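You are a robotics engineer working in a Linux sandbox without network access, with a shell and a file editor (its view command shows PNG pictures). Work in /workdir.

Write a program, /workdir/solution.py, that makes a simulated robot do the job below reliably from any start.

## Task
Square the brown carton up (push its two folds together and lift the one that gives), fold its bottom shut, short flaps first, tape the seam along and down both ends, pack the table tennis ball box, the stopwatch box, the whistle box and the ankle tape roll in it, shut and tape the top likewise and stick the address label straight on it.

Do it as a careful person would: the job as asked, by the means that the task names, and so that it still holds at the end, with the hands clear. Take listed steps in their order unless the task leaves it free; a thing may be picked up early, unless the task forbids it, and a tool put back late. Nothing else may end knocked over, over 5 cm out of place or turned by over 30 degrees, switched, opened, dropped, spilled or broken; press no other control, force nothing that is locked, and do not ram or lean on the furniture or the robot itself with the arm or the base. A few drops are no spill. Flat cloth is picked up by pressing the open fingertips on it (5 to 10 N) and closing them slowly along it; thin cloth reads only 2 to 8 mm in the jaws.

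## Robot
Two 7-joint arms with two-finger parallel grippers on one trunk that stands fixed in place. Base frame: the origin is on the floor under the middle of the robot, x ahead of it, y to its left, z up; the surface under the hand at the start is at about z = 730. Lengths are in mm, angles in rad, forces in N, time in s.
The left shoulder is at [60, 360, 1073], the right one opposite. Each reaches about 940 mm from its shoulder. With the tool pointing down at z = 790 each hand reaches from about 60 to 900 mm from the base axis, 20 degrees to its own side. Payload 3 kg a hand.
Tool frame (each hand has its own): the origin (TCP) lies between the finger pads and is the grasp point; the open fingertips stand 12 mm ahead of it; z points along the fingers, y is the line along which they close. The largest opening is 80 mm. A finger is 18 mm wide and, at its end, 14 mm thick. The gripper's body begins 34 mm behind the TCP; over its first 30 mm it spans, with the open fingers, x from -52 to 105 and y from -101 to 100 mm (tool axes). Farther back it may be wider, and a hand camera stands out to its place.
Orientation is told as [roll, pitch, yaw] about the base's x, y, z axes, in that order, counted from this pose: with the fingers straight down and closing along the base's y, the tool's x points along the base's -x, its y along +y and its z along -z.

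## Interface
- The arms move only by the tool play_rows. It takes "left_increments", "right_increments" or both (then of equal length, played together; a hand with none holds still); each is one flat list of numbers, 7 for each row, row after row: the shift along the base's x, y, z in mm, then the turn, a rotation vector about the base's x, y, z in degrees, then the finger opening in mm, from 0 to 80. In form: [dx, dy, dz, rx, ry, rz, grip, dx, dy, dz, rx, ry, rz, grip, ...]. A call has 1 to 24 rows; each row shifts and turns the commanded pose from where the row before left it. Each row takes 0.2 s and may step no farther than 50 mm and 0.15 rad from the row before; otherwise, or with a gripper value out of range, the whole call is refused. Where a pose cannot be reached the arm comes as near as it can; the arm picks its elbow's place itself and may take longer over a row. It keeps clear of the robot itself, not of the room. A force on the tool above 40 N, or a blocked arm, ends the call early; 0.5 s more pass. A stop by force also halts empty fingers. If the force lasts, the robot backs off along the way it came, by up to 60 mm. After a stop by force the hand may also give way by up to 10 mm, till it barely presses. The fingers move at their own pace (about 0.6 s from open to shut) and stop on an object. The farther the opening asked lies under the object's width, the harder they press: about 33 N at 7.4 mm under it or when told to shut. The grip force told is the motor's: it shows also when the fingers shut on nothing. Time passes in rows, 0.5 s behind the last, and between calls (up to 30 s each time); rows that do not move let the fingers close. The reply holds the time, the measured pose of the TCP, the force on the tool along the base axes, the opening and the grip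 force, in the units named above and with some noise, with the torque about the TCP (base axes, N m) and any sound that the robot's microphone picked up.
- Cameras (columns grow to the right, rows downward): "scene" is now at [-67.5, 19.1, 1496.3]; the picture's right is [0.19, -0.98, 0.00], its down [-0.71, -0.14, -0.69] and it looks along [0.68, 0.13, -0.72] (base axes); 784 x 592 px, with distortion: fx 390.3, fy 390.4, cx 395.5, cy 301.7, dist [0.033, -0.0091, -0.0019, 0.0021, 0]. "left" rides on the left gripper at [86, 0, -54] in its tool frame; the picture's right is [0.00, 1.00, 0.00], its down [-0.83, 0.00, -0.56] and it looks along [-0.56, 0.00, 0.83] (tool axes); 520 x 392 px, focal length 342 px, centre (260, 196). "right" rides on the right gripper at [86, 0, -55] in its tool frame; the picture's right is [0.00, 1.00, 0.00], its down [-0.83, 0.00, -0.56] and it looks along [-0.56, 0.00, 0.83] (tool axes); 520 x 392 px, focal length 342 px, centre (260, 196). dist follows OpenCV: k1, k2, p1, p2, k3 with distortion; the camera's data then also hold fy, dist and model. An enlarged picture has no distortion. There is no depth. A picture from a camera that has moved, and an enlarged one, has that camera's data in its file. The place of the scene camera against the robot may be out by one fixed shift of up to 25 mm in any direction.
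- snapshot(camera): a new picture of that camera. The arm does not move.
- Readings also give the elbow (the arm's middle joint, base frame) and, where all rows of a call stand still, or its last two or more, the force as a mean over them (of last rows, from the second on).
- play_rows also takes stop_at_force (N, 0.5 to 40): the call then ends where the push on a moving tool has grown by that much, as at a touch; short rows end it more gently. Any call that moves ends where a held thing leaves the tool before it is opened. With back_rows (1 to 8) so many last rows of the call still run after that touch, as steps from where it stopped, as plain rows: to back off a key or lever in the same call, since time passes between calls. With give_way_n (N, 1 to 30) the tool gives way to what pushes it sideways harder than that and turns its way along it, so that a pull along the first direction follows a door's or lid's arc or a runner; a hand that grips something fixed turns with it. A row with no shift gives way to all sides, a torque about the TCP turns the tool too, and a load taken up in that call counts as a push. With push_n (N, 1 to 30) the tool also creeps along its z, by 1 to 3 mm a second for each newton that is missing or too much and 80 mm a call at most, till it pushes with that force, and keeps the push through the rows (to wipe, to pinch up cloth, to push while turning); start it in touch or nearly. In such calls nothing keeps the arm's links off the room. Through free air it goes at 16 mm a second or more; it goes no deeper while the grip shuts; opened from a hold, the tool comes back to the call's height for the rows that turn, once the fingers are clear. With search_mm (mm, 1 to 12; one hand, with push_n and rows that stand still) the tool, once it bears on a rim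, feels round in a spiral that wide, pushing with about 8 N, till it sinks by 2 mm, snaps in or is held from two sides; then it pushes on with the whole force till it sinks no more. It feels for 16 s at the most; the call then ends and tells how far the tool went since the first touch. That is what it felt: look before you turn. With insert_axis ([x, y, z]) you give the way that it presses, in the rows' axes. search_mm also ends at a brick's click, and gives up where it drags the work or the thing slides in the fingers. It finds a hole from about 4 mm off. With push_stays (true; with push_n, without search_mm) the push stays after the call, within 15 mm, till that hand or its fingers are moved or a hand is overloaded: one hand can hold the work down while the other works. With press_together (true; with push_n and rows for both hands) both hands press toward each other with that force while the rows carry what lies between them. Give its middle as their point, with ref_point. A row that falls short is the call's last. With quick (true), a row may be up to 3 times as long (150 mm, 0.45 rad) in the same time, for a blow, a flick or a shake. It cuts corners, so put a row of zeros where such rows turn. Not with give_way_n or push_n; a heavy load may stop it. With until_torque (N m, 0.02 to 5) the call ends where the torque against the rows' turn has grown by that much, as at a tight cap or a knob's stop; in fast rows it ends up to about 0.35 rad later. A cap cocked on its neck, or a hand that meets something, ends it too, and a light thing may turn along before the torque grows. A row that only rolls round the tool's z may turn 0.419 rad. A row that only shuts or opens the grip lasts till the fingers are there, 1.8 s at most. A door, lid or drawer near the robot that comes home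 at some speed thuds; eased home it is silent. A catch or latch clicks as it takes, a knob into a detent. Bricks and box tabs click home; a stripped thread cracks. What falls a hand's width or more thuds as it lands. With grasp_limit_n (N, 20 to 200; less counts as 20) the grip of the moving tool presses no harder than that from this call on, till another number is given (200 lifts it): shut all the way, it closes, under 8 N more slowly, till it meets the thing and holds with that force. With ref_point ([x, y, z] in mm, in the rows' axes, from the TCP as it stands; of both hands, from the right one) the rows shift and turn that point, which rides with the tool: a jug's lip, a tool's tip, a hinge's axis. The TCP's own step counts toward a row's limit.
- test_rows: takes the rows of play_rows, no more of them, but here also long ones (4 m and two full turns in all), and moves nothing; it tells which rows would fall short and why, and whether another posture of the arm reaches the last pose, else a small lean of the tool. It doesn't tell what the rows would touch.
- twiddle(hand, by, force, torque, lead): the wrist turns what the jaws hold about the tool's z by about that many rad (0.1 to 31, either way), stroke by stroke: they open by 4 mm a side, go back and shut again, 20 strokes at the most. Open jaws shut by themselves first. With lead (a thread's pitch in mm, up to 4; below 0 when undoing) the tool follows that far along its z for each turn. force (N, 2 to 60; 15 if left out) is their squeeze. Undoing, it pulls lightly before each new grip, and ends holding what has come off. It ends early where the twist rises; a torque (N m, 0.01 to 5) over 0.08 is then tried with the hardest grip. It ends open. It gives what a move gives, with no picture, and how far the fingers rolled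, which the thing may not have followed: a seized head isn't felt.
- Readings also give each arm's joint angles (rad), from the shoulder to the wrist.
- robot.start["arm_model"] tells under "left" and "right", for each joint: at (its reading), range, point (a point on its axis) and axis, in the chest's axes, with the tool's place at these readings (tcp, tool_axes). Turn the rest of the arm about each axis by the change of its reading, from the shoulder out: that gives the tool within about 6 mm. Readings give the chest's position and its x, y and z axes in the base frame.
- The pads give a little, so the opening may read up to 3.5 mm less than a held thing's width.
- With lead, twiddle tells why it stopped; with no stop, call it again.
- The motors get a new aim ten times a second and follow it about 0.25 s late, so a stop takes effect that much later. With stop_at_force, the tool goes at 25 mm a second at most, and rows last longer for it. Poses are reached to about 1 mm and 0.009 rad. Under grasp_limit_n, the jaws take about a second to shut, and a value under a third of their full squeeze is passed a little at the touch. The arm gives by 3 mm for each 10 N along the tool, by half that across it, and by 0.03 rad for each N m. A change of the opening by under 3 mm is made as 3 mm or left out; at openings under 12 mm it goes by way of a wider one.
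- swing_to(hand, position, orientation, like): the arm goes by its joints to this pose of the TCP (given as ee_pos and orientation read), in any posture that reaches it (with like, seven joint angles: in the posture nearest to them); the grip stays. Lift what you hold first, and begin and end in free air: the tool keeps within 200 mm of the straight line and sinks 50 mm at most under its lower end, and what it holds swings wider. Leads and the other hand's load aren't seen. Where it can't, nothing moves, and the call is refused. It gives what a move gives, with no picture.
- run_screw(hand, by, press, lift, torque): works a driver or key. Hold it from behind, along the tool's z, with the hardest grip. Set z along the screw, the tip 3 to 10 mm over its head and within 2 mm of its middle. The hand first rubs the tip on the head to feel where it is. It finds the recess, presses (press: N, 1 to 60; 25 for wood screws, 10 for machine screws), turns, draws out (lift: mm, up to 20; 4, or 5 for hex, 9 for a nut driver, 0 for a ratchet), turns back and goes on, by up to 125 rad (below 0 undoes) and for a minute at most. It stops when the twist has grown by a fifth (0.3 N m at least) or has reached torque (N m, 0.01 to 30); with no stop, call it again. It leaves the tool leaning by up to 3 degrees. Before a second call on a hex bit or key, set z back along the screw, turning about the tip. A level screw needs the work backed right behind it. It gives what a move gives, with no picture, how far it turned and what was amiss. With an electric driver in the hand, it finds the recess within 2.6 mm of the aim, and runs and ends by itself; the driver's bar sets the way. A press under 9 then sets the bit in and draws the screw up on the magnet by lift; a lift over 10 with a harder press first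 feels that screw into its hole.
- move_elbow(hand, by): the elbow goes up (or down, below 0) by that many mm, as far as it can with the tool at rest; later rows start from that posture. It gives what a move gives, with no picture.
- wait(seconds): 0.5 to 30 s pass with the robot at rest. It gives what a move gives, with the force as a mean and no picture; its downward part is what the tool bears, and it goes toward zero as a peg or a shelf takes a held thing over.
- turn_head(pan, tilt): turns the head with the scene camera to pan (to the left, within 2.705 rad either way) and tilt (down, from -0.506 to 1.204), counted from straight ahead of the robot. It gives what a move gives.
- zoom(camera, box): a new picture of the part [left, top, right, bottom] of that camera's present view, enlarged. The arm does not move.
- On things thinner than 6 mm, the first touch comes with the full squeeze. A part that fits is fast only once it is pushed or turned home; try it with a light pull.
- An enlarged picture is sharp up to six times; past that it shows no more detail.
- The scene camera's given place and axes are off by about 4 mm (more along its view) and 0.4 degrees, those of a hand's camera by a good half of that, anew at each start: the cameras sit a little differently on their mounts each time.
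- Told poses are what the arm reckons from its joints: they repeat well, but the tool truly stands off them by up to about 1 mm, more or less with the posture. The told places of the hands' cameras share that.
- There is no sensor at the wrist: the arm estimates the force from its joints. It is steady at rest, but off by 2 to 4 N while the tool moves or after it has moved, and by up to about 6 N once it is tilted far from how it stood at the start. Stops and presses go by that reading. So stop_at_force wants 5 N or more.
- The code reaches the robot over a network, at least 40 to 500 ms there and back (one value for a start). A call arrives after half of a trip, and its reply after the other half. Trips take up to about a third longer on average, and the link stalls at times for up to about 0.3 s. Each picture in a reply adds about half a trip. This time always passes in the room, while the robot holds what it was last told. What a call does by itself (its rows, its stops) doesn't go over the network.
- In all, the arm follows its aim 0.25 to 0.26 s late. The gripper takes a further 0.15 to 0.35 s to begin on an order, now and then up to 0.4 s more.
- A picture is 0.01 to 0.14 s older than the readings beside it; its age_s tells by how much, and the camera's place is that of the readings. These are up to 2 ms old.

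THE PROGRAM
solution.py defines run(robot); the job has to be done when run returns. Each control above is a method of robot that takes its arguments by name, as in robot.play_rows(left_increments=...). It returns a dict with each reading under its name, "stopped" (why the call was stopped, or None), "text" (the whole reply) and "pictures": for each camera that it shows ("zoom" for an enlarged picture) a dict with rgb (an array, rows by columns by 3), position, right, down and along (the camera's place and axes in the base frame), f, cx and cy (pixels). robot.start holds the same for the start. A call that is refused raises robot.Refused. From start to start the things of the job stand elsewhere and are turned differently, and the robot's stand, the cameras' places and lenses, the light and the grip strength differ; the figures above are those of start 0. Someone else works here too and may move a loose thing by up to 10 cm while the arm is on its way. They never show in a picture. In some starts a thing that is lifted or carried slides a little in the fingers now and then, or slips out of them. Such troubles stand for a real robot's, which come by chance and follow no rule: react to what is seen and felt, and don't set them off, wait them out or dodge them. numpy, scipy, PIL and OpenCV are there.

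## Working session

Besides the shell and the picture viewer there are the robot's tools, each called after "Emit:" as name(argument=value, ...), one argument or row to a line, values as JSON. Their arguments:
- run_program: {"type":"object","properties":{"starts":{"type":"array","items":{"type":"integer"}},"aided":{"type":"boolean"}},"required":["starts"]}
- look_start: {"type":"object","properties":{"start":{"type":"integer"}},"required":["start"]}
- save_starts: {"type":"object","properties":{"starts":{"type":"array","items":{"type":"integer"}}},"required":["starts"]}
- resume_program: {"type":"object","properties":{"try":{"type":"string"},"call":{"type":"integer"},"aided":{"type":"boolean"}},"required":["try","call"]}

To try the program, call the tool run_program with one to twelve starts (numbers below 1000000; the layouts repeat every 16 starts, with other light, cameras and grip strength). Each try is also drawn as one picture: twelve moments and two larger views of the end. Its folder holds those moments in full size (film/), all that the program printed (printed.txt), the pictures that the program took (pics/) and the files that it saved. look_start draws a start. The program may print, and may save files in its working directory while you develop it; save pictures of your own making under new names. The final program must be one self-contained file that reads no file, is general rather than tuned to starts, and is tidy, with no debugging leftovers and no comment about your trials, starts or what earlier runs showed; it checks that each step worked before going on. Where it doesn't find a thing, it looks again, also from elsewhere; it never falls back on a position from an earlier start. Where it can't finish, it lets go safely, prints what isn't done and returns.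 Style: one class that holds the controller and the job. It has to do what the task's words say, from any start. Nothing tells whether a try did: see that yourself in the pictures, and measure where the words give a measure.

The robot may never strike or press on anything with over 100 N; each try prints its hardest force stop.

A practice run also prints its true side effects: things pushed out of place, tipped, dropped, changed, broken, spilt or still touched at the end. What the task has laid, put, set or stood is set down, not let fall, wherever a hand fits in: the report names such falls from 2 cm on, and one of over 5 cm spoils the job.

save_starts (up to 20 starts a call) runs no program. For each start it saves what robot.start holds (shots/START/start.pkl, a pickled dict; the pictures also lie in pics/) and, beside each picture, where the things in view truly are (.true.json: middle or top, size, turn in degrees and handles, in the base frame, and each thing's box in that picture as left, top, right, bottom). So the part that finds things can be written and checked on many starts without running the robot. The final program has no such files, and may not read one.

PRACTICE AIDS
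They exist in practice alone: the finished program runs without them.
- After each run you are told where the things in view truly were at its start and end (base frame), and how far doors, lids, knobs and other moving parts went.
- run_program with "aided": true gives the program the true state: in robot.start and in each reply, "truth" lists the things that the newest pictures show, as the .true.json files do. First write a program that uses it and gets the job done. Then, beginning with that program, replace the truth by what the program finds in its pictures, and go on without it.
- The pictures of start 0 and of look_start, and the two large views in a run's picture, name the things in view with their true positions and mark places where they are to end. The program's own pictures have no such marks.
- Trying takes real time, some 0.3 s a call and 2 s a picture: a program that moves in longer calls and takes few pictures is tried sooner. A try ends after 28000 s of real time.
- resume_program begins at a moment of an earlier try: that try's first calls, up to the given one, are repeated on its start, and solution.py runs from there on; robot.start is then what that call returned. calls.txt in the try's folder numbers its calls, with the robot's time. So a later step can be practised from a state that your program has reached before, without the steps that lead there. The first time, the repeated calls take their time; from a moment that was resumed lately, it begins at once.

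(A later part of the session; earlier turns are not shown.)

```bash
    # Looking

    def zoom(self, point, half_width):
        """An enlarged picture from the scene camera of the surroundings of a point."""
        view = make_view(self.scene, self.fix)
        size = np.array(view.rgb.shape[1::-1])
        half = size * min(half_width * view.focal / np.linalg.norm(point - view.origin) / size[0], 0.5)
        middle = np.clip(project(view, np.array(point, float)), half, size - half)
        box = np.r_[middle - half, middle + half].astype(int).tolist()
        return self.robot.zoom(camera="scene", box=box)["pictures"]["zoom"]

    def look(self, point=(560, 40, TABLE), half_width=640):
        return make_view(self.zoom(point, half_width), self.fix)

    def wrist_view(self, hand):
        return make_view(self.robot.snapshot(camera=hand)["pictures"][hand])

    def calibrate(self):
        """Find where the scene camera truly is by showing it the black box on each hand."""
        sights = []
        for x, y, z, tilt, azimuth in ((470, 170, 1000, 45, 90), (min(self.front + 330, 640), 110, 890, 55, 60)):
            self.move_both([[shift(x, side * y, z) @ turn("x", -side * tilt) @ upright(side * azimuth)
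                             for side in SIDES]])
            for hand in HANDS:
                picture = self.zoom(apply(self.tool(hand), BLACK_BOX[0]), 125)
                score, place, pixel = fit_black_box(make_view(picture), self.tool(hand))
                if score > 0.3:
                    sights.append((picture, place, pixel))
        self.home()

        def misses(fix):
            return np.concatenate([project(make_view(picture, fix), place) - pixel for picture, place, pixel in sights])

        if len(sights) < 3:
            raise Trouble("the scene camera does not see the hands")
        fix = least_squares(lambda fix: np.r_[misses(fix) / 1.4, fix[:3] / 12, fix[3:] / 0.3], np.zeros(6)).x
        if np.abs(misses(fix)).max() > 8:
            raise Trouble("the scene camera's pictures do not fit the hands")
        self.fix = fix

    def find(self, name, guess, shape, least, half_width, reach=15, swing=15):
        """Pose of a thing: spotted in a wide picture, measured in a close one."""
        for wide in (640, 820):
            view = self.look(half_width=wide)
            maps = edge_maps(view)
            fit = best_fit(fit_pose(view, maps, shape, pose, reach, swing) for pose in guess(view))
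            if fit.score > 0:
                view = self.look(fit.pose[:3, 3], half_width)
                fit = fit_pose(view, edge_maps(view), shape, fit.pose, 8, min(swing, 4))
            if fit.score > least:
                return fit.pose
        raise Trouble(f"the {name} is not to be seen")

    def find_flat(self):
        return self.find("flat carton", guess_flat, partial(block_lines, flat_blocks()), 0.3, 300, 5, 2)

    def find_gun(self):
        pose = self.find("tape gun", guess_gun, gun_lines, 0.45, 300, 15, 6)
        self.obstacles["gun"] = gun_blocks(pose)
        return pose

    def find_label(self):
        pose = self.find("address label", guess_label, partial(box_lines, LABEL_SIZE), 0.55, 150)
        self.obstacles["feeder"] = [(pose @ shift(12), (140, 76, 1)), (pose @ shift(25, 0, -52), (118, 120, 48))]
        return pose

    def find_good(self, good):
        """Pose of a good on its board, and the shape to look for."""
        height = BOARD + good.size[2] / 2
        if good.colour == "white":
            area = np.arange(self.front - 30, self.front + 480, 2.0), np.arange(-500, 660, 2.0)
            guess, shape, swing = lambda view: guess_roll(view, height, *area), roll_lines, 0
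        else:
            guess, shape, swing = lambda view: guess_box(view, good.colour, height), partial(box_lines, good.size), 15
        pose = self.find(good.name, guess, shape, 0.42, 200, 24, swing)
        self.obstacles[good] = [(pose, good.size)]
        return pose, shape

    def still_there(self, hand, shape, pose):
        """Whether the hand's camera sees a thing at the pose rather than beside it."""
        view = self.wrist_view(hand)
        maps = edge_maps(view)
        here = fit_pose(view, maps, shape, pose, 5, 0).score
        return here > max(0.22, 0.8 * fit_pose(view, maps, shape, pose, 45, 0).score)

    def find_carton(self, folded=(), shear=0):
        """Measure the standing carton, and the angles of the flaps with these numbers, starting from its last pose."""
        lower = 0 if self.carton[2, 3] > CREASE_UPRIGHT + 1 else 90

        def shape(eye):
            return block_lines(carton_blocks(self.flaps, lower), eye, 9)

        for half_width, reach, swing in ((270, 16, 6 + shear / 2), (520, 120, 24)):
            view = self.look(apply(self.carton, (0, 0, -25)), half_width)
            maps = edge_maps(view)
            fit = fit_pose(view, maps, shape, self.carton, reach, swing, shear * (reach < 100))
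            if reach > 100:
                view = self.look(apply(fit.pose, (0, 0, -25)), 270)
                maps = edge_maps(view)
            for index in folded:
                self.flaps[index] = flap_angle(view, maps, fit.pose, self.flaps, lower, index)
            fit = fit_pose(view, maps, shape, fit.pose, 4, 2 + shear / 4, shear)
            if fit.score > 0.3:
                self.carton, self.shear = fit.pose, fit.shear
                return view
        raise Trouble("the carton is not to be seen standing as it should")

    def obstacle_points(self, without=None):
        return np.concatenate([self.clutter] + [block_points(*block) for name, blocks in self.obstacles.items()
                                                if name != without for block in blocks])

    def roomiest(self, places, pairs_at, wish, enough=15):
        """The place, near the wish, at which the hands keep clearest of all that stands about."""
        points = self.obstacle_points()

        def worth(place):
            room = min(hand_clearance(points, *waypoint) for pair in pairs_at(place) for waypoint in pair)
            return min(room, enough) - 0.02 * np.linalg.norm(place[:2, 3] - wish)

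        return max(places, key=worth)

    # Setting the carton up

    def survey(self):
        """Look the table over and choose the site at which the carton is worked on."""
        self.robot.turn_head(pan=0.0, tilt=0.85)
        self.home()
        self.scene = self.robot.snapshot(camera="scene")["pictures"]["scene"]
        self.front = table_front(self.look())
        self.calibrate()
        view = self.look()
        self.front = table_front(view)
        self.clutter = table_clutter(view, self.front)
        self.find_gun()
        self.find_label()
        for good in GOODS:
            self.find_good(good)
        x = np.clip(580, self.front + 142, self.front + 300)
        sites = [placed(x, y, CREASE_UPTURNED, SEAM_YAW) for y in range(-100, 61, 8)]
        self.site = self.roomiest(sites, lambda site: [self.wall_hold(site, part / 6, 0) for part in range(7)], (x, -20))

    def line_up(self):
        """Slide the flat carton to where there is room for a hand at each fold; returns its pose."""
        places = [placed(self.front + x, y, TABLE, -90) for x in range(140, 201, 12) for y in range(-150, 111, 4)]
        places = [place for place in places if block_clearance(self.clutter, place, FLAT_SIZE) > 0] or places
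        goal = self.roomiest(places, lambda flat: [self.fold_hold(flat, 0, 2, -6, 6, 6),
                                                   self.fold_hold(flat, 0, 30, 7, 6, 20)],
                             (560, self.site[1, 3]), 12)
        points = self.obstacle_points()

        def room(flat):
            return min(hand_clearance(points, *waypoint) for waypoint in self.fold_hold(flat, 0, 2, -6, 6, 6))

        for _ in range(6):
            flat = self.find_flat()
            swing = yaw_of(np.linalg.inv(flat) @ goal)
            if apart(flat, goal) < 15 and abs(swing) < 3 and room(flat) > min(room(goal) - 2.5, 3):
                return flat
            self.drag(flat, goal, min(1, 56 / max(abs(swing), 1)))
        raise Trouble("the flat carton does not slide into place")

    def drag(self, flat, goal, part):
        """Press on the flat carton with both hands and slide it this part of the way to the goal, round the clutter."""
        swing = yaw_of(np.linalg.inv(flat) @ goal) * part
        offsets = grid(range(-72, 73, 6), range(-48, 49, 6))
        path = [flat]
        for done in np.linspace(0, part, int(abs(swing) / 7) + 3)[1:]:
            wish = between(flat, goal, done)
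            places = [shift(*offset) @ wish for offset in offsets if wish[0, 3] + offset[0] > self.front + 90]
            path.append(goal if done == 1 else max(places, key=lambda place: (
                min(block_clearance(self.clutter, place, FLAT_SIZE), 8) - 0.03 * apart(place, wish)
                - 0.02 * apart(place, path[-1]))))
        across = turn("z", -yaw_of(flat) - swing / 2)

        def press(place, height):
            return [(place @ across @ shift(0, side * 108, height) @ upright(side * 90), 0) for side in SIDES]

        self.move_both([press(flat, 170), press(flat, 35)])
        self.move_both([press(flat, 15)], speed=8)
        self.move_both([press(place, 15) for place in path[1:]], speed=15)
        self.move_both([press(path[-1], 170)])
        self.home()

    @staticmethod
    def fold_pair(pose, reach, squeeze, left_tilt, right_tilt):
        """The hands with their fingertips in two opposite folds, which lie at +reach and -reach from the pose."""
        reach = np.multiply(reach, 1 - squeeze / np.linalg.norm(reach))
        return [(pose @ shift(*side * reach) @ turn("x", -side * tilt) @ upright(side * 90) @ shift(9, 0, -11), 26)
                for side, tilt in zip(SIDES, (left_tilt, right_tilt))]

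    def fold_hold(self, flat, long_angle, short_angle, squeeze, left_tilt, right_tilt, rise=0):
        """The hands on the folds of the lying carton, its two lower walls raised by these angles."""
        left = 220 * np.array([0, cos(long_angle), sin(long_angle)])
        right = 160 * np.array([0, -cos(short_angle), sin(short_angle)])
        middle = flat @ turn("z", 90) @ shift(-20, 0, 3.7 + rise + (left + right)[2] / 2)
        return self.fold_pair(middle, (left - right) / 2, squeeze, left_tilt, right_tilt)

    def diamond_hold(self, flat, stand, roll, corner=135, squeeze=4, lift=12):
        """The hands on the folds of the opened carton, rolled by this angle on its way to the stand."""
        height = lift + 163.5 * cos(roll) + 151 * sin(roll)
        middle = between(flat @ turn("z", 90) @ shift(-20), stand, roll / 90) @ shift(z=height) @ turn("y", roll)
        reach = (0, 110 * sin(corner), -80 - 110 * cos(corner))
        return self.fold_pair(middle, reach, squeeze, 64 + roll / 6, 64 + roll / 6)

    def square_up(self):
        """Push the folds together, lift the one that gives, bend the corners past square and stand the tube up."""
        flat = self.line_up()
        lying = partial(self.fold_hold, flat)
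        stands = [shift(self.site[0, 3] + x, y, TABLE) for x in (-15, 0, 15, 30) for y in range(-100, 81, 10)]
        stand = self.roomiest(stands, lambda place: [self.diamond_hold(flat, place, *hold) for hold in (
            (60,), (90, 135, 0, 0), (90, 110, 0, 0), (90, 85, -8, 0))], self.site[:2, 3] + (15, 0))
        rolled = partial(self.diamond_hold, flat, stand)
        self.carry([
            ([lying(0, 2, -6, 6, 6, 150), lying(0, 2, -6, 6, 6, 15)], 40),
            ([lying(0, angle, squeeze, 6, 6) for angle, squeeze in ((2, -6), (2, 8), (5, 10), (10, 11))], 5),
            ([lying(*hold) for hold in ((0, 20, 9, 6, 12), (0, 30, 7, 6, 20), (0, 40, 6, 6, 25), (3, 48, 5, 10, 30),
                                        (8, 56, 4, 20, 35), (14, 64, 4, 32, 42))], 10),
            ([lying(long, short, 3, tilt, tilt) for long, short, tilt in (
                (19, 71, 42), (24, 76, 50), (30, 81, 56), (38, 85, 60), (46.6, 88.4, 64))], 12),
            ([rolled(roll) for roll in range(0, 91, 9)] + [rolled(90, lift=0)], 17)])
        self.move_both([rolled(90, corner, 0, 0) for corner in range(125, 84, -10)] + [rolled(90, 85, -8, 0)], speed=10)
        self.move(shift(0, 15, 170) @ self.aim["left"], shift(-10, -15, 170) @ self.aim["right"])
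        self.home()
        self.carton = placed(*stand[:2, 3], CREASE_UPTURNED, 90)
        self.find_carton(shear=16)

    def bring_to_site(self):
        """Carry the open carton by its two long flaps to the site, with the seam pointing away from the robot."""
        upturned = self.carton[2, 3] > CREASE_UPRIGHT + 1
        for _ in range(3):
            self.find_carton(shear=16 * upturned)
            start, skew = self.carton, self.shear
            goal = placed(*self.site[:2, 3], start[2, 3], SEAM_YAW)
            if apart(start, goal) < 12 and abs(yaw_of(start) - SEAM_YAW) < 3 + abs(skew) / 2:
                return

            def pinch(part, rise, opening):
                lean = skew * (1 - part / 2)
                return [(between(start, goal, part) @ shift(side * (70 + 81.8 * sin(lean)), side * 81.8 * cos(lean), 72 + rise)
                         @ upright(90 - 90 * side), opening) for side in SIDES]

            self.move_both([pinch(0, 80, 36), pinch(0, 30, 36)])
            self.move_both([pinch(0, 0, 36)], speed=15)
            self.move_both([pinch(0, 0, 0)], hold=3, grasp_limit_n=20)
            if min(map(self.width, HANDS)) < 1:
                raise Trouble("the fingers missed a long flap")
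            self.move_both([pinch(part, 5, 0) for part in np.linspace(0, 1, 12)] + [pinch(1, 0, 0)], speed=21)
            self.move_both([pinch(1, 0, 24)], hold=2)
            self.move_both([pinch(1, 70, 24)])
            self.home()
        raise Trouble("the carton does not stay where it is put")

    # Folding

    def fold_short_flaps(self):
        """Stroke each short flap in by its edge, well past level, since it springs back by half."""
        def edge(end, angle, radius=80, press=0.0, beyond=0):
            spot = shift(end * (110 - radius * sin(angle) - beyond), -12, radius * cos(angle) - press)
            return self.carton @ spot @ turn("x", 15) @ upright(90) @ shift(9, 0, -12), 0

        self.find_carton((0, 1), 12 * (self.flaps[0] == 0))
        for index, end in enumerate((-1, 1)):
            if self.flaps[index] > 52:
                continue
            first = max(int(self.flaps[index]), 0)
            self.move(right=[edge(end, 0, 150), edge(end, first, 90)])
            self.move(right=[edge(end, angle, 80, 3 - angle / 20) for angle in range(first, 91, 5)]
                      + [edge(end, angle, 67, -1.5, 13) for angle in range(95, 126, 5)], speed=10)
            self.flaps[index] = 62
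            self.move(right=[edge(end, angle, 67, -1.5, 13) for angle in (120, 110, 100)]
                      + [edge(end, 90, 85, -20), edge(end, 90, 100, -130)], speed=20)
            self.move(right=shift(0, -90, 20) @ self.aim["right"])
            self.find_carton([index], 6)
            if self.flaps[index] < 50:
                raise Trouble("a short flap did not stay folded")

    def fold_long_flaps(self):
        """Fold the left long flap in while the right hand holds the short ones down, then the right long flap."""
        def holder(x, y, z):
            return self.carton @ shift(x, y, z) @ turn("x", 20) @ upright(90) @ shift(9, 0, -12)

        def left_edge(angle, press):
            spot = shift(-92, 81.5 - 80 * sin(angle), 4 + 80 * cos(angle) - press)
            return self.carton @ spot @ turn("x", -22) @ turn("y", -22) @ upright(90) @ shift(0, -40, -12), 80

        def right_edge(angle, press):
            return self.carton @ shift(0, 80 * sin(angle) - 81.5, 16 + 80 * cos(angle) - press) @ upright(-90), 0

        def stroke(edge, first, last):
            return [edge(angle, 3 - angle / 20) for angle in range(first, last + 1, 5)]

        def release(edge):
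            return [edge(angle, -3) for angle in range(80, 30, -10)] + [edge(30, -70)]

        self.find_carton((2, 3))
        if self.flaps[2] < 32:
            first = max(self.flaps[2], 0)
            self.move(right=[(holder(0, -15, 140), 80), holder(0, -15, 70)], hold=1)
            self.move(right=holder(0, -15, 0), speed=10)
            self.move(left=[left_edge(first, -60), left_edge(first, -6)])
            self.move(left=stroke(left_edge, first, 50), speed=10)
            self.move(right=[holder(10, -25, 130), (holder(40, -130, 160), 0)], speed=20)
            self.move(left=stroke(left_edge, 55, 90), speed=10)
            self.flaps[2] = 44
            self.move(left=release(left_edge), speed=20)
            self.home()
            self.find_carton([2])
        if self.flaps[3] < 32:
            first = max(self.flaps[3], 0)
            self.move(right=[right_edge(first, -50), right_edge(first, -6)])
            self.move(right=stroke(right_edge, first, 90), speed=10)
            self.flaps[3] = 44
            self.move(right=release(right_edge), speed=20)
            self.home()
            self.find_carton([3])
        if min(self.flaps[2:]) < 32:
            raise Trouble("a long flap did not stay folded")

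    # Taping

    def take_gun(self):
        for _ in range(3):
            gun = self.find_gun()
            grasp = gun @ shift(50) @ DOWN
            self.move(right=[(shift(z=150) @ grasp, 56), shift(z=45) @ grasp])
            view = self.wrist_view("right")
            handle = top_view(view, colour_mask(view, "red"), gun @ shift(z=14), range(-10, 56, 4), (-2, 0, 2))
            if handle.mean() > 0.5 and not self.move(right=grasp, speed=5, stop_at_force=12):
                self.set_grip("right", 0, grasp_limit_n=200)
                if 18 < self.width("right") < 26:
                    self.taken_from["right"] = grasp
                    self.move(right=shift(z=200) @ grasp)
                    return
                self.set_grip("right", 56)
            self.home("right")
        raise Trouble("the tape gun could not be taken")

    def hold_long_flaps(self):
        """Press both long flaps down at the near end, one finger on each, following their arcs."""
        def fingers(angle, press):
            spot = shift(-82, 0, 4 + 66 * cos(angle) + 3.5 * sin(angle) - press)
            opening = 2 * (80 - 66 * sin(angle) + 3.5 * cos(angle)) / cos(20)
            return self.carton @ spot @ turn("z", -20) @ turn("y", -25) @ DOWN @ shift(-9, 0, -12), min(opening, 80)

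        self.move(left=[fingers(40, -60), fingers(40, -14)], hold=1)
        self.move(left=[fingers(angle, (angle - 40) / 10) for angle in np.linspace(40, 90, 17)] + [fingers(90, 10)],
                  speed=10)

    def roller_at(self, x, z, slope):
        """The pose of the right hand with the gun's roller here and its handle rising by the slope."""
        return self.carton @ shift(x, 0, z) @ turn("y", slope) @ turn("x", 90) @ DOWN @ shift(184, 34)

    def roll(self, path, speed=8):
        self.move(right=[self.roller_at(*spot) for spot in path], speed=speed)

    def tape_seam(self):
        """Roll one strip up the far wall, along the seam and down the near wall, and cut it on the gun's blade."""
        self.take_gun()
        self.find_carton()
        self.hold_long_flaps()
        waiting = self.roller_at(160, 40, 80)
        self.move(right=[shift(-50, -235, 0) @ waiting, waiting])
        self.roll([(140, -42, 85)], 15)
        self.roll([(121, -42, 85), (121, 0, 85), (118, 9, 83), (108, 15, 80), (40, 15, 80)])
        holding = self.aim["left"]
        self.move(left=[holding @ shift(z=-40), shift(*holding[:3, 3] + (-30, 200, 100)) @ DOWN])
        self.roll([(-95, 15, 80), (-100, 17.5, 35)])
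        self.flaps = [90, 90, 90, 90]
        steady = self.carton @ shift(60, 45, -3) @ turn("x", -25) @ upright(90) @ shift(-9, 0, -12)
        self.move(left=(shift(z=43) @ steady, 40))
        self.move(left=steady, speed=8)
        self.roll([(-114, 17.5, 35), (-124, 11.5, 35), (-128, 0, 35), (-120.5, -6, 35), (-120.5, -42, 35)])
        self.roll([(-120.5, -42, slope) for slope in (39, 43, 47, 51)])
        self.roll([(-150, -42, 51), (-180, 50, 80)], 20)
        self.move(left=shift(0, 100, 120) @ steady)
        self.home("left")
        self.move(right=shift(560, -250, self.aim["right"][2, 3]) @ shift(*-self.aim["right"][:3, 3]) @ self.aim["right"])
        self.put_back("right")
        self.home()
        view = self.find_carton()
        seam = taped_part(view, self.carton @ shift(z=6), np.arange(-104, 105, 4.0))
        tail = taped_part(view, self.carton @ shift(-113.5) @ turn("y", 90), np.arange(4, 29, 2.0))
        if min(seam, tail) < 0.9:
            raise Trouble("the tape does not cover the seam and the end")

    # Turning over

    @staticmethod
    def wall_hold(carton, part, squeeze, rise=None):
        """The hands pressing on the long walls of the upturned carton, this part of the way through a half turn."""
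        angle = 180 * part
        height = CREASE_UPTURNED - 47 + (CREASE_UPRIGHT + 2 - CREASE_UPTURNED) * part
        if rise is None:
            clear = TABLE + 12 + 160 * sin(angle) + max(131 * cos(angle), -54.5 * cos(angle))
            rise = max(clear - height, 10)
        middle = placed(*carton[:2, 3], height + rise, yaw_of(carton)) @ turn("y", angle)
        pitch = 24 * part - 12
        edge = 8 * np.clip(pitch / 3, -1, 1)
        return [(middle @ shift(0, side * (83.5 - squeeze), -30 - edge) @ turn("x", -side * (90 + pitch))
                 @ upright(side * 90) @ shift(-edge, 0, -11.5), 70) for side in SIDES]

    def turn_over(self):
        """Stand the carton on its taped bottom."""
        self.find_carton()
        hold = partial(self.wall_hold, self.carton)
        self.move_both([[self.carton @ shift(0, side * 230, 120) @ upright(side * 90) for side in SIDES]])
        self.carry([([hold(0, -30, 120), hold(0, -12, 70), hold(0, -12, 0)], 30),
                    ([hold(0, 5.5, 0), hold(0, 5.5, 12)], 6),
                    ([hold(part, 5.5) for part in np.linspace(0, 1, 24)], 25),
                    ([hold(1, 5.5, 0)], 6)])
        self.carton = shift(z=CREASE_UPRIGHT - CREASE_UPTURNED) @ self.carton
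        self.flaps = [0, 0, 0, 0]
        self.move_both([hold(1, -12, 0)], speed=8)
        self.move_both([hold(1, -20, 40), hold(1, -60, 230)])
        self.home()

    # Packing

    def plan_grasp(self, good, pose):
        """The grasp from above, as (pose, opening), that keeps the hand clearest of the good's neighbours."""
        if good.colour == "white":
            azimuths, offset = range(70, 191, 15), 0
        else:
            azimuths, offset = [(yaw_of(pose) - 40) % 180 + 40], -8
        points = self.obstacle_points(without=good)
        points = points[points[:, 2] > BOARD]
        choices = []
        for azimuth, lean, play in itertools.product(azimuths, (0, -5, 5, -10, 10), (26, 20, 14)):
            top = placed(*pose[:3, 3], azimuth - 90) @ shift(0, offset, good.size[2] / 2 - 3)
            grasp = top @ turn("y", lean) @ turn("x", 15) @ upright(90), good.size[1] + play
            choices.append((min(hand_clearance(points, *grasp), 8, play / 2) + 0.1 * (play - abs(lean)), grasp))
        return max(choices, key=lambda choice: choice[0])[1]

    def take(self, good):
        for attempt in range(5):
            pose, shape = self.find_good(good)
            grasp, opening = self.plan_grasp(good, pose)
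            self.move(left=[(shift(z=170) @ grasp, 80), shift(z=32) @ grasp])
            if self.still_there("left", shape, pose) or attempt > 2:
                self.set_grip("left", opening)
                if not self.move(left=grasp, speed=4, stop_at_force=7):
                    self.set_grip("left", 0, grasp_limit_n=20)
                    if abs(self.width("left") - good.size[1] + 1) < 4.5:
                        self.taken_from["left"] = grasp
                        self.move(left=shift(z=990 - grasp[2, 3]) @ grasp)
                        return
                    self.set_grip("left", opening)
            self.home("left")
        raise Trouble(f"the {good.name} could not be taken")

    def inside(self, z, lean=0, x=0, y=-8, tilt=15):
        """A pose of the left hand in the carton's opening, with its body along the seam."""
        spot = shift(x - 69 * sin(lean), y, z - CREASE_UPRIGHT)
        return self.carton @ spot @ turn("y", lean) @ turn("x", tilt) @ upright(90)

    def way_in(self):
        """The way that takes black box, camera and wrist past the edges of the long flaps, one after the other."""
        return [self.inside(z, y=y, tilt=tilt) for z, y, tilt in (
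            (975, -6, 10), (880, -6, 10), (846, -12, 10), (838, -19, 10), (828, -19, 10), (820, -11, 10))]

    def pack(self, good):
        self.take(good)
        self.find_carton()
        way = self.way_in()
        side = -np.sign(good.lean) if good.shove else 0
        self.move(left=way[0])
        self.move(left=way[1:], speed=15)
        lowering = [self.inside(808, y=-11, tilt=12), self.inside(good.height + 10, good.lean, 3 * side),
                    self.inside(good.height, good.lean, 3 * side)]
        self.move(left=lowering, speed=5, stop_at_force=14)
        height = self.aim["left"][2, 3]
        if height > good.height + 25 or self.width("left") < good.size[1] - 6:
            raise Trouble(f"the {good.name} did not get down into the carton")
        self.set_grip("left", good.size[1] + 8)
        del self.taken_from["left"], self.obstacles[good]
        self.move(left=[self.inside(height + 12, good.lean, -side), self.inside(height + 25, good.lean / 2)], speed=10)
        if good.shove:
            first, last, low = good.shove
            self.move(left=(self.inside(good.height + 25, first), 0), speed=15, hold=3)
            if not self.move(left=self.inside(low, first), speed=5, stop_at_force=12):
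                self.move(left=[(self.inside(low, last, 3 * side), opening) for opening in (0, *range(20, 81, 10))],
                          speed=7, hold=1)
        self.move(left=way[::-1], speed=20)
        self.check_packed(good)
        self.home()

    def check_packed(self, good):
        """Look down into the carton for the good."""
        view = self.wrist_view("left")

    # Labelling

    def take_label(self):
        """Pinch the label's free end, which stands out from the feeder, and peel it off."""
        end = self.find_label() @ shift(-57)

        def tip(x, z, opening, yaw=0):
            return end @ shift(x, 0, z) @ turn("z", yaw) @ turn("y", -50) @ upright(90) @ shift(0, -opening / 2, -12), opening

        self.move(left=[tip(-15, 130, 24, 70 - yaw_of(end)), tip(-15, 100, 24, 35 - yaw_of(end) / 2), tip(-15, 40, 24),
                        tip(-5, 6, 24)])
        self.move(left=[tip(14, 6, 24), tip(14, 1, 24)], speed=5)
        self.move(left=[tip(*spot) for spot in ((14, 1, 20), (14, 1, 16), (14, 2, 12), (15, 5, 8), (16, 9, 4), (17, 12, 0))],
                  hold=2, grasp_limit_n=20)
        self.move(left=[tip(x, z, 0) for x, z in ((18, 18), (21, 35), (28, 55), (40, 80), (45, 120))], speed=6)
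        self.move(left=tip(20, 170, 0))

    def stick_label(self):
        """Lay the label along the left long flap, far end first, and press it on."""
        self.find_carton()
        self.take_label()
        spot = self.carton @ shift(0, 38, 6)

        def tip(x, z, opening=0, yaw=0):
            return (spot @ shift(x - 61, 0, z) @ turn("z", yaw) @ turn("y", -41) @ upright(90)
                    @ shift(0, opening / 2, -12), opening)

        self.move(left=[tip(55, 130), tip(55, 90)], speed=25)
        self.move(left=[tip(42, 70), tip(30, 50), tip(22, 30), tip(19, 18)], speed=6)
        self.move(left=[tip(19, 18, opening) for opening in (4, 8, 12, 16)], hold=2)
        self.move(left=[tip(5, 16, 16), tip(-15, 16, 16), tip(-40, 30, 16)], speed=5)
        self.move(left=[tip(0, 100, 16, 50), (spot @ shift(z=70) @ upright(90), 0)])
        self.move(left=[spot @ shift(x, 0, z) @ upright(90) for x in (38, 0, -38) for z in (26, 7, 7, 26)], speed=10)
        self.home()
        self.find_carton()
        spot = self.carton @ shift(0, 38, 6)
        view = self.look(spot[:3, 3], 150)
        fit = fit_pose(view, edge_maps(view), partial(box_lines, LABEL_SIZE), spot, 25, 15)
        if fit.score < 0.5 or abs(yaw_of(fit.pose) - yaw_of(spot)) > 5:
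            raise Trouble("the label is not to be seen straight on the carton")

    # The job

    def work(self):
        steps = [("look the table over", self.survey), ("square the carton up", self.square_up)]
        for end in ("bottom", "top"):
            steps += [(f"set the carton straight for its {end}", self.bring_to_site),
                      (f"fold the short {end} flaps", self.fold_short_flaps),
                      (f"fold the long {end} flaps", self.fold_long_flaps), (f"tape the {end}", self.tape_seam)]
            if end == "bottom":
                steps += [("turn the carton over", self.turn_over)]
                steps += [(f"pack the {good.name}", partial(self.pack, good)) for good in GOODS]
        steps += [("stick the label on", self.stick_label)]
        for number, (name, step) in enumerate(steps):
            if not any(self.attempt(name, step) for _ in range(3)):
                print("Not done:", ", ".join(name for name, _ in steps[number:]))
                return
        print("The carton is packed, taped and labelled.")

    def attempt(self, name, step):
        try:
            step()
            return True
        except (Trouble, self.robot.Refused) as trouble:
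            print(f"Could not {name}: {trouble}")
        for _ in range(2):
            try:
                self.let_go()
                break
            except (Trouble, self.robot.Refused) as trouble:
                print(f"Could not take the hands away: {trouble}")
        return False


def run(robot):
    Packer(robot).work()
E
cat > dev.py <<'E'


# ---------------- development only ----------------
import pickle, traceback, time, sys, os, glob
np.set_printoptions(suppress=True, linewidth=200)
def print(*a): open('out.txt','a').write(' '.join(map(str,a))+'\n')
_fit_pose=fit_pose;LAST={}
def fit_pose(*a,**k):
    LAST['prev']=LAST.get('fit');LAST['fit']=_fit_pose(*a,**k);return LAST['fit']
_taped=taped_part
def taped_part(*a):
    r=_taped(*a);print('  taped',round(r,2));return r
class Stop(Exception): pass
class Spy:
    def __init__(s,r):
        s.r=r;s.start=r.start;s.Refused=r.Refused;s.T={};s.now={};s.n=0;s.t=r.start.get('t');s.note(r.start)
    def note(s,x):
        if x.get('truth'): s.now={t['name']:t for t in x['truth']};s.T.update(s.now)
        s.t=x.get('t',s.t)
    def __getattr__(s,name):
        def call(**k):
            s.n+=1;x=getattr(s.r,name)(**k);s.note(x)
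            extra=[l for l in x['text'].split('\n') if not l.startswith(('t:','left_','right_','chest','head','left joints','right joints','truth','stops so far'))]
            if extra and name not in('zoom','snapshot'): print(f'  ! c{s.n}',' | '.join(extra).replace('the force on the tool ','').replace('the commanded pose','cp')[:170])
            return x
        return call
def f1(v): return '('+','.join(f'{x:.1f}' for x in v)+')'
def f0(v): return '('+','.join(f'{x:.0f}' for x in v)+')'
def err(P,T,sym=360):
    D=np.linalg.inv(T)@P;return f1([D[0,3],D[1,3],(yaw_of(D)+sym/2)%sym-sym/2])
def true_carton(T):
    t=T.get('brown carton')
    if not t: return None
    yaw=(t['yaw']+45)%180-45;P=placed(*t['centre'],yaw);o=T.get('brown carton back wall');sh=0
    if o:
        d=local(P,o['centre']);sh=np.degrees(np.arctan(d[0]/d[1]));return P@shift(d[0]/2,d[1]/2,47),sh
    return P@shift(0,-81.75,47),None
class Dev(Packer):
    def move(s,left=None,right=None,**k):
        f=sys._getframe(1)
        while f.f_code.co_name in('move_both','roll','set_grip','carry'): f=f.f_back
        try: return Packer.move(s,left,right,**k)
        finally:
            for h,p in zip(HANDS,(left,right)):
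                if p is None: continue
                T=s.tool(h);x=''
                if h=='right' and h in s.taken_from: x='Tq'+str(s.state['right_torque'])
                print(f'    {h[0].upper()} {f.f_code.co_name}:{f.f_lineno} c{s.robot.n}',f0(T[:3,3]),'e',f1((T-s.aim[h])[:3,3]),'F',f0(s.state[h+'_force']),'w',s.width(h),'ey',round(s.state[h+'_elbow'][1]),'q',f1(s.state[h+'_joint angles']),x)
            if f.f_code.co_name in WATCH: s.peek()
    def peek(s,half=300):
        if s.scene is None: return
        s.look(s.carton[:3,3] if s.carton is not None else (560,0,780),half);s.truth()
        g=s.robot.now.get('red tape gun')
        if g and 'right' in s.taken_from: print('    gun in hand',f0(local(s.tool('right'),g['handles'][0])-(50,0,0)),f0(local(s.tool('right'),g['centre'])-(-43,17,0)))
    def truth(s):
        T=s.robot.now;o=[];c=true_carton(T)
        for n,t in sorted(T.items()):
            if 'now' in t and ('flap' in n and 2.5<abs(t['now']) and abs(t['now']-90)>.9 or 'left wall' in n and abs(t['now']-90)>1.5): o.append(''.join(w[0] for w in n.split()[2:])+f"={t['now']:.0f}")
            elif c and n in [g.name for g in GOODS]+['address label'] and np.abs(local(c[0],t['centre'])[:2]).max()<125: o.append(f"{n[:4]}{f0([*local(c[0],t['centre'])[:2],t['foot_top_z'][0]])}y{(t['yaw']-yaw_of(c[0]))%180-90:.0f}t{t['tilt']}")
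        print('  T',c and f0([*c[0][:3,3],yaw_of(c[0])]),'t',T.get('brown carton',{}).get('tilt'),*o)
    def find(s,name,*a,**k):
        P=None
        try:
            P=Packer.find(s,name,*a,**k);return P
        finally:
            T=s.robot.T;e=''
            try:
                if name=='flat carton': e=err(P,placed(*T['brown carton left wall']['centre'][:2],730,T['brown carton inside']['yaw'])@shift(110))
                elif name=='tape gun': t=T['red tape gun'];e=err(P@shift(50),placed(*t['handles'][0],t['yaw'])@shift(50))
                else: t=T[name];e=err(P,placed(*t['centre'],t['yaw']+90*('label' in name)),180)+f" z{t['foot_top_z'][0]} t{t['tilt']}"
            except Exception: pass
            print('  P',name,None if P is None else f0([*P[:2,3],yaw_of(P)]),f"s{LAST['fit'].score:.2f}",'err',e)
    def still_there(s,*a):
        r=Packer.still_there(s,*a);print('  P still',r,f"{LAST['prev'].score:.2f} {LAST['fit'].score:.2f}");return r
    def find_carton(s,*a,**k):
        g=(s.carton,list(s.flaps));s.keep=[]
        try: return Packer.find_carton(s,*a,**k)
        finally:
            c=true_carton(s.robot.now);f=LAST['fit']
            print(f'  P carton c{s.robot.n} s{f.score:.2f}',f0([*f.pose[:2,3],yaw_of(f.pose)]),'err',c and err(f.pose,c[0],180),f'shear {f.shear:.1f}/{c and c[1] and round(c[1],1)}',s.flaps,'WIDE'*(len(s.keep)>1));s.truth()
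            pickle.dump(dict(guess=g,args=(a,k),views=[tuple(v._replace(rgb=cv2.imencode('.png',v.rgb)[1])) for v in s.keep],truth=s.robot.now,n=s.robot.n),open('carton.pkl','ab'));s.keep=[]
    def look(s,*a,**k):
        v=Packer.look(s,*a,**k);s.keep=getattr(s,'keep',[])[-3:]+[v];return v
    def roomiest(s,places,pairs_at,*a):
        P=Packer.roomiest(s,places,pairs_at,*a);pts=s.obstacle_points()
        print('  PLAN',f0([*P[:2,3],yaw_of(P)]),'front',s.front,'room',[f0([hand_clearance(pts,*w) for w in pair]) for pair in pairs_at(P)]);return P
    def key(s): return np.r_[s.state['left_ee_pos'],s.state['right_ee_pos'],s.state['t']]
    def attempt(s,name,step):
        if s.skip and name!=s.skip or ONLY and not any(k in name for k in ONLY): return True
        s.skip=None
        if UNTIL and UNTIL in name: raise Stop
        if s.robot.n and s.cur!=name:
            s.state=s.robot.wait(seconds=.5)
            pickle.dump((s.key(),name,s.robot.n,{k:({getattr(a,'name',a):b for a,b in v.items()} if k=='obstacles' else v) for k,v in vars(s).items() if k not in('robot','state','keep','skip','cur')}),open('stage.pkl','ab'))
        s.cur=name
        print(f'== {name} c{s.robot.n} t{s.robot.t} real{time.time()-T0:.0f}')
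        def wrapped():
            try: step()
            except Exception:
                print('  X',' < '.join(f'{f.name}:{f.lineno}' for f in traceback.extract_tb(sys.exc_info()[2])[1:-2][::-1]));s.peek(420);raise
        ok=Packer.attempt(s,name,wrapped)
        s.fails+=not ok
        if s.fails>FAILS: raise Stop
        return ok
def run(robot):
    global T0;T0=time.time()
    d=Dev(Spy(robot));d.skip=d.cur=None;d.fails=0
    if robot.start['t']>1:
        best=(3,)
        for fn in sorted(glob.glob('/workdir/runs/*/stage.pkl')):
            f=open(fn,'rb')
            try:
                while 1:
                    x=pickle.load(f);e=np.abs(x[0]-d.key()).max()
                    if e<best[0]: best=(e,x)
            except Exception: pass
        _,d.skip,d.robot.n,st=best[1];vars(d).update(st);d.cur=d.skip;d.fails=0
        d.obstacles={{g.name:g for g in GOODS}.get(a,a):b for a,b in d.obstacles.items()}
    try: main(d)
    except Stop: print('STOP')
    except Exception: print(traceback.format_exc()[-700:])
    print(f'END t{d.robot.t} real{time.time()-T0:.0f}')
def main(d): d.work()
WATCH=();ONLY=();UNTIL=None;FAILS=9
E
cat > mk.sh <<'E'
#!/bin/bash
# usage: mk.sh "python config lines"   (no args => clean build)
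if [ $# -eq 0 ]; then cp job.py solution.py; else cat job.py dev.py > solution.py; echo "$1" >> solution.py; fi
python3 -c "import ast;ast.parse(open('solution.py').read())"
E
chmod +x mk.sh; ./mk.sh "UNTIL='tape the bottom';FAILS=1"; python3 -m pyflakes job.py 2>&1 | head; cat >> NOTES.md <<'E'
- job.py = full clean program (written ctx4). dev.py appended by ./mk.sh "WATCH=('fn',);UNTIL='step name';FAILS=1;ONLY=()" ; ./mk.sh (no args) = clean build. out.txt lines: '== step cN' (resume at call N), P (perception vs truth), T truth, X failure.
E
```

```text
python3.13: No module named pyflakes
```

Emit:
run_program(
  starts=[0],
  aided=true,
)

```text
start 0: the program ran to its end; ended at 123 s after 70 calls; force stops 0; side effects: none; picture: runs/042_start0/film.png
truly, at the start (base frame, mm): brown carton middle [569.0, 22.0, 732.0], turned -92.0 degrees; table tennis ball box middle [531.0, 422.0, 761.0], turned 3.0 degrees; brown carton inside top [525.0, 24.0, 813.0], turned -92.0 degrees; stopwatch box middle [580.0, 344.0, 755.0], turned 3.0 degrees; whistle box middle [470.0, 344.0, 754.0], turned 3.0 degrees; ankle tape roll middle [504.0, 271.0, 759.0], turned 3.0 degrees; address label middle [732.0, 255.0, 805.0], turned -88.0 degrees; gear board middle [535.0, 347.0, 735.0], turned 3.0 degrees; brown carton back top flap middle [655.0, -140.0, 741.0], turned to 0.0 degrees (shut 90.0, open 0.0); brown carton back wall middle [564.0, -137.0, 741.0], turned to 178.0 degrees (shut 90.0, open 0.0); brown carton front top flap middle [661.0, 19.0, 732.0], turned to 0.0 degrees (shut 90.0, open 0.0); brown carton left top flap middle [658.0, 50.0, 738.0], turned to 0.0 degrees (shut 90.0, open 0.0); brown carton back bottom flap middle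 [473.0, -134.0, 741.0], turned to 0.0 degrees (shut 90.0, open 0.0); brown carton left wall middle [570.0, 53.0, 738.0], turned to 2.0 degrees (shut 90.0, open 0.0); brown carton right bottom flap middle [476.0, -165.0, 735.0], turned to -0.0 degrees (shut 90.0, open 0.0); red tape gun middle [607.0, -352.0, 769.0], turned 3.0 degrees
truly, at the end (base frame, mm): brown carton middle [568.0, 126.0, 732.0], turned -95.0 degrees; table tennis ball box middle [534.0, 426.0, 761.0], turned 2.0 degrees; brown carton inside top [524.0, 130.0, 813.0], turned -95.0 degrees; stopwatch box middle [581.0, 347.0, 755.0], turned 2.0 degrees; whistle box middle [471.0, 349.0, 754.0], turned 2.0 degrees; ankle tape roll middle [504.0, 276.0, 759.0], turned 2.0 degrees; address label middle [732.0, 255.0, 805.0], turned -88.0 degrees; gear board middle [536.0, 351.0, 735.0], turned 2.0 degrees; red tape gun middle [607.0, -352.0, 769.0], turned 3.0 degrees; brown carton left bottom flap middle [484.0, 164.0, 739.0], turned to -0.0 degrees (shut 90.0, open 0.0); tape gun board middle [614.0, -357.0, 735.0], turned -87.0 degrees; brown carton front bottom flap middle [477.0, 134.0, 732.0], turned to 0.3 degrees (shut 90.0, open 0.0); brown carton left wall middle [571.0, 156.0, 739.0], turned to 2.5 degrees (shut 90.0, open 0.0); brown carton left top flap middle [658.0, 149.0, 739.0], turned to 0.1 degrees (shut 90.0, open 0.0); brown carton right bottom flap middle [465.0, -56.0, 735.0], turned to -0.0 degrees (shut 90.0, open 0.0); blue plug middle [713.0, 404.0, 737.0], turned 90.0 degrees
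truly, parts that move: brown carton back top flap turns from 90 (shut) to 0 (open) degrees: 0 at the start, 0 to 0 on the way, 0 at the end; brown carton back wall turns from 90 (shut) to 0 (open) degrees: 178 at the start, 89 to 178 on the way, 177.5 at the end; brown carton front top flap turns from 90 (shut) to 0 (open) degrees: 0 at the start, 0 to 0.9 on the way, 0 at the end; brown carton left top flap turns from 90 (shut) to 0 (open) degrees: 0 at the start, 0 to 0.1 on the way, 0.1 at the end; brown carton back bottom flap turns from 90 (shut) to 0 (open) degrees: 0 at the start, 0 to 0.2 on the way, 0.2 at the end; brown carton left wall turns from 90 (shut) to 0 (open) degrees: 2 at the start, 2 to 91 on the way, 2.5 at the end; brown carton right bottom flap turns from 90 (shut) to 0 (open) degrees: -0 at the start, -0 to -0 on the way, -0 at the end; brown carton left bottom flap turns from 90 (shut) to 0 (open) degrees: 0 at the start, 0 to 0.1 on the way, -0 at the end
```

```bash
cd /workdir && cut -c1-150 runs/042_start0/out.txt | sed 's/ ey.*//' | grep -v -E "home|calib"; cat runs/042_start0/calls.txt | head -3 | cut -c1-100
```

```text
== look the table over c0 t0.0 real0
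  P tape gun (514,-373,3) s0.75 err (-0.9,0.4,0.2)
  P address label (734,257,2) s0.84 err (2.2,1.8,0.2) z804.0 t0
  P table tennis ball box (533,424,3) s0.70 err (2.2,2.4,0.0) z740.0 t0
  P stopwatch box (582,346,3) s0.67 err (2.3,2.3,-0.1) z740.0 t0
  P whistle box (472,346,3) s0.76 err (1.6,1.8,-0.2) z740.0 t0
  P ankle tape roll (505,273,0) s0.72 err (1.0,1.7,-3.0) z740.0 t0
  PLAN (580,-20,15) front 408.0 room ['(57,40)', '(92,75)', '(86,80)', '(73,61)', '(90,72)', '(80,60)', '(41,23)']
== square the carton up c30 t34.4 real35
  PLAN (572,-2,-90) front 408.0 room ['(10,21)', '(10,43)']
  P flat carton (569,-57,-92) s0.47 err (-0.3,2.4,0.2)
    L drag:695 c33 (569,52,765) e (-1.1,0.2,-0.4) F (-2,0,2) w 0.0
    R drag:695 c33 (567,-164,764) e (0.0,0.3,-0.6) F (-0,-0,1) w 0.0
    L drag:696 c34 (570,52,753) e (-0.5,1.1,7.9) F (-7,6,19) w 0.0
    R drag:696 c34 (567,-164,755) e (-0.3,0.3,10.1) F (-9,-4,24) w 0.0
    L drag:697 c35 (572,104,753) e (1.4,-2.5,7.7) F (-1,-5,16) w 0.0
    R drag:697 c35 (577,-113,755) e (2.9,-3.3,9.8) F (-3,-10,24) w 0.0
    L drag:698 c36 (570,107,899) e (-0.7,1.0,-0.7) F (-0,-0,1) w 0.0
    R drag:698 c36 (573,-110,900) e (-0.3,-0.2,-0.2) F (-1,1,-0) w 0.0
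  P flat carton (573,-3,-90) s0.46 err (-1.4,1.7,-0.1)
  PLAN (595,-20,0) front 408.0 room ['(82,100)', '(30,40)', '(40,39)', '(25,33)']
    L square_up:730 c43 (554,203,760) e (0.4,-0.1,1.0) F (-2,0,1) w 26.0
    R square_up:730 c43 (552,-209,764) e (-0.0,-0.1,-0.2) F (-2,0,2) w 26.0
    L square_up:730 c44 (554,196,744) e (0.8,11.1,-1.0) F (-1,25,1) w 26.0
    R square_up:730 c44 (553,-200,770) e (0.7,-9.9,-0.6) F (0,-22,4) w 26.0
    L square_up:730 c45 (554,155,794) e (1.3,5.7,1.4) F (-3,11,1) w 26.2
    R square_up:730 c45 (554,-158,881) e (1.5,-3.0,2.5) F (-2,-9,8) w 25.9
  ! c46 the left forearm leant on something, up to 57 N | stopped in row 4 (left hand): the arm was blocked (forearm on something outside); cp is now 
    L square_up:730 c46 (554,144,810) e (0.0,0.0,0.0) F (-2,2,-1) w 26.2
    R square_up:730 c46 (554,-145,889) e (0.0,0.0,0.0) F (-1,-4,3) w 26.0
  ! c47 the left forearm leant on something, up to 9 N
    L square_up:730 c48 (553,203,894) e (-0.0,-0.4,0.7) F (-1,1,1) w 26.0
    R square_up:730 c48 (552,-208,900) e (0.3,1.1,0.1) F (-2,0,-0) w 26.0
  X move:1125 < move_both:465 < carry:474 < square_up:730
  T (570,-2,779,90) t 0 lw=5
Could not square the carton up: stopped in row 4 (left hand): the arm was blocked (forearm on something outside); the commanded pose is now the measur
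    L let_go:515 c50 (553,203,894) e (-0.0,-0.5,0.7) F (-1,1,2) w 26.0
    R let_go:515 c53 (552,-208,899) e (0.2,1.1,-0.1) F (-2,1,0) w 26.0
== square the carton up c55 t87.7 real93
  PLAN (572,-2,-90) front 408.0 room ['(10,21)', '(10,43)']
  P flat carton (578,-0,-89) s0.42 err (-1.9,8.1,0.6)
  PLAN (595,-20,0) front 408.0 room ['(81,100)', '(30,40)', '(40,39)', '(25,33)']
    L square_up:730 c58 (556,204,759) e (0.1,-1.2,0.2) F (-4,1,2) w 26.0
    R square_up:730 c58 (560,-206,763) e (-0.1,0.2,-1.4) F (-0,1,2) w 26.0
    L square_up:730 c59 (556,197,744) e (0.5,9.7,-0.9) F (-3,26,2) w 26.2
    R square_up:730 c59 (562,-198,771) e (1.4,-9.6,0.6) F (0,-23,5) w 26.2
    L square_up:730 c60 (556,151,794) e (-0.3,-0.3,0.8) F (-1,2,3) w 26.0
    R square_up:730 c60 (560,-152,878) e (0.4,0.5,-0.7) F (-0,-2,-0) w 26.0
  ! c61 the left forearm leant on something, up to 31 N | stopped in row 4 (left hand): the arm was blocked (forearm on something outside); cp is now 
    L square_up:730 c61 (556,138,812) e (0.0,0.0,0.0) F (-1,0,2) w 26.0
    R square_up:730 c61 (560,-139,886) e (0.0,0.0,0.0) F (-1,-2,2) w 26.0
    L square_up:730 c63 (556,206,894) e (0.4,0.1,0.4) F (-1,-1,0) w 26.0
    R square_up:730 c63 (560,-206,900) e (-0.3,0.2,0.1) F (-0,-0,2) w 26.0
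  X move:1125 < move_both:465 < carry:474 < square_up:730
  T (562,46,779,85) t 0 lw=2
Could not square the carton up: stopped in row 4 (left hand): the arm was blocked (forearm on something outside); the commanded pose is now the measur
    L let_go:515 c65 (556,206,894) e (0.6,0.1,0.3) F (-1,-1,0) w 26.0
    R let_go:515 c68 (560,-206,900) e (-0.1,0.2,0.1) F (-1,-0,2) w 26.0
STOP
END t123.1 real132
1 1.3 s turn_head
2 2.2 s play_rows
3 3.4 s swing_to
```

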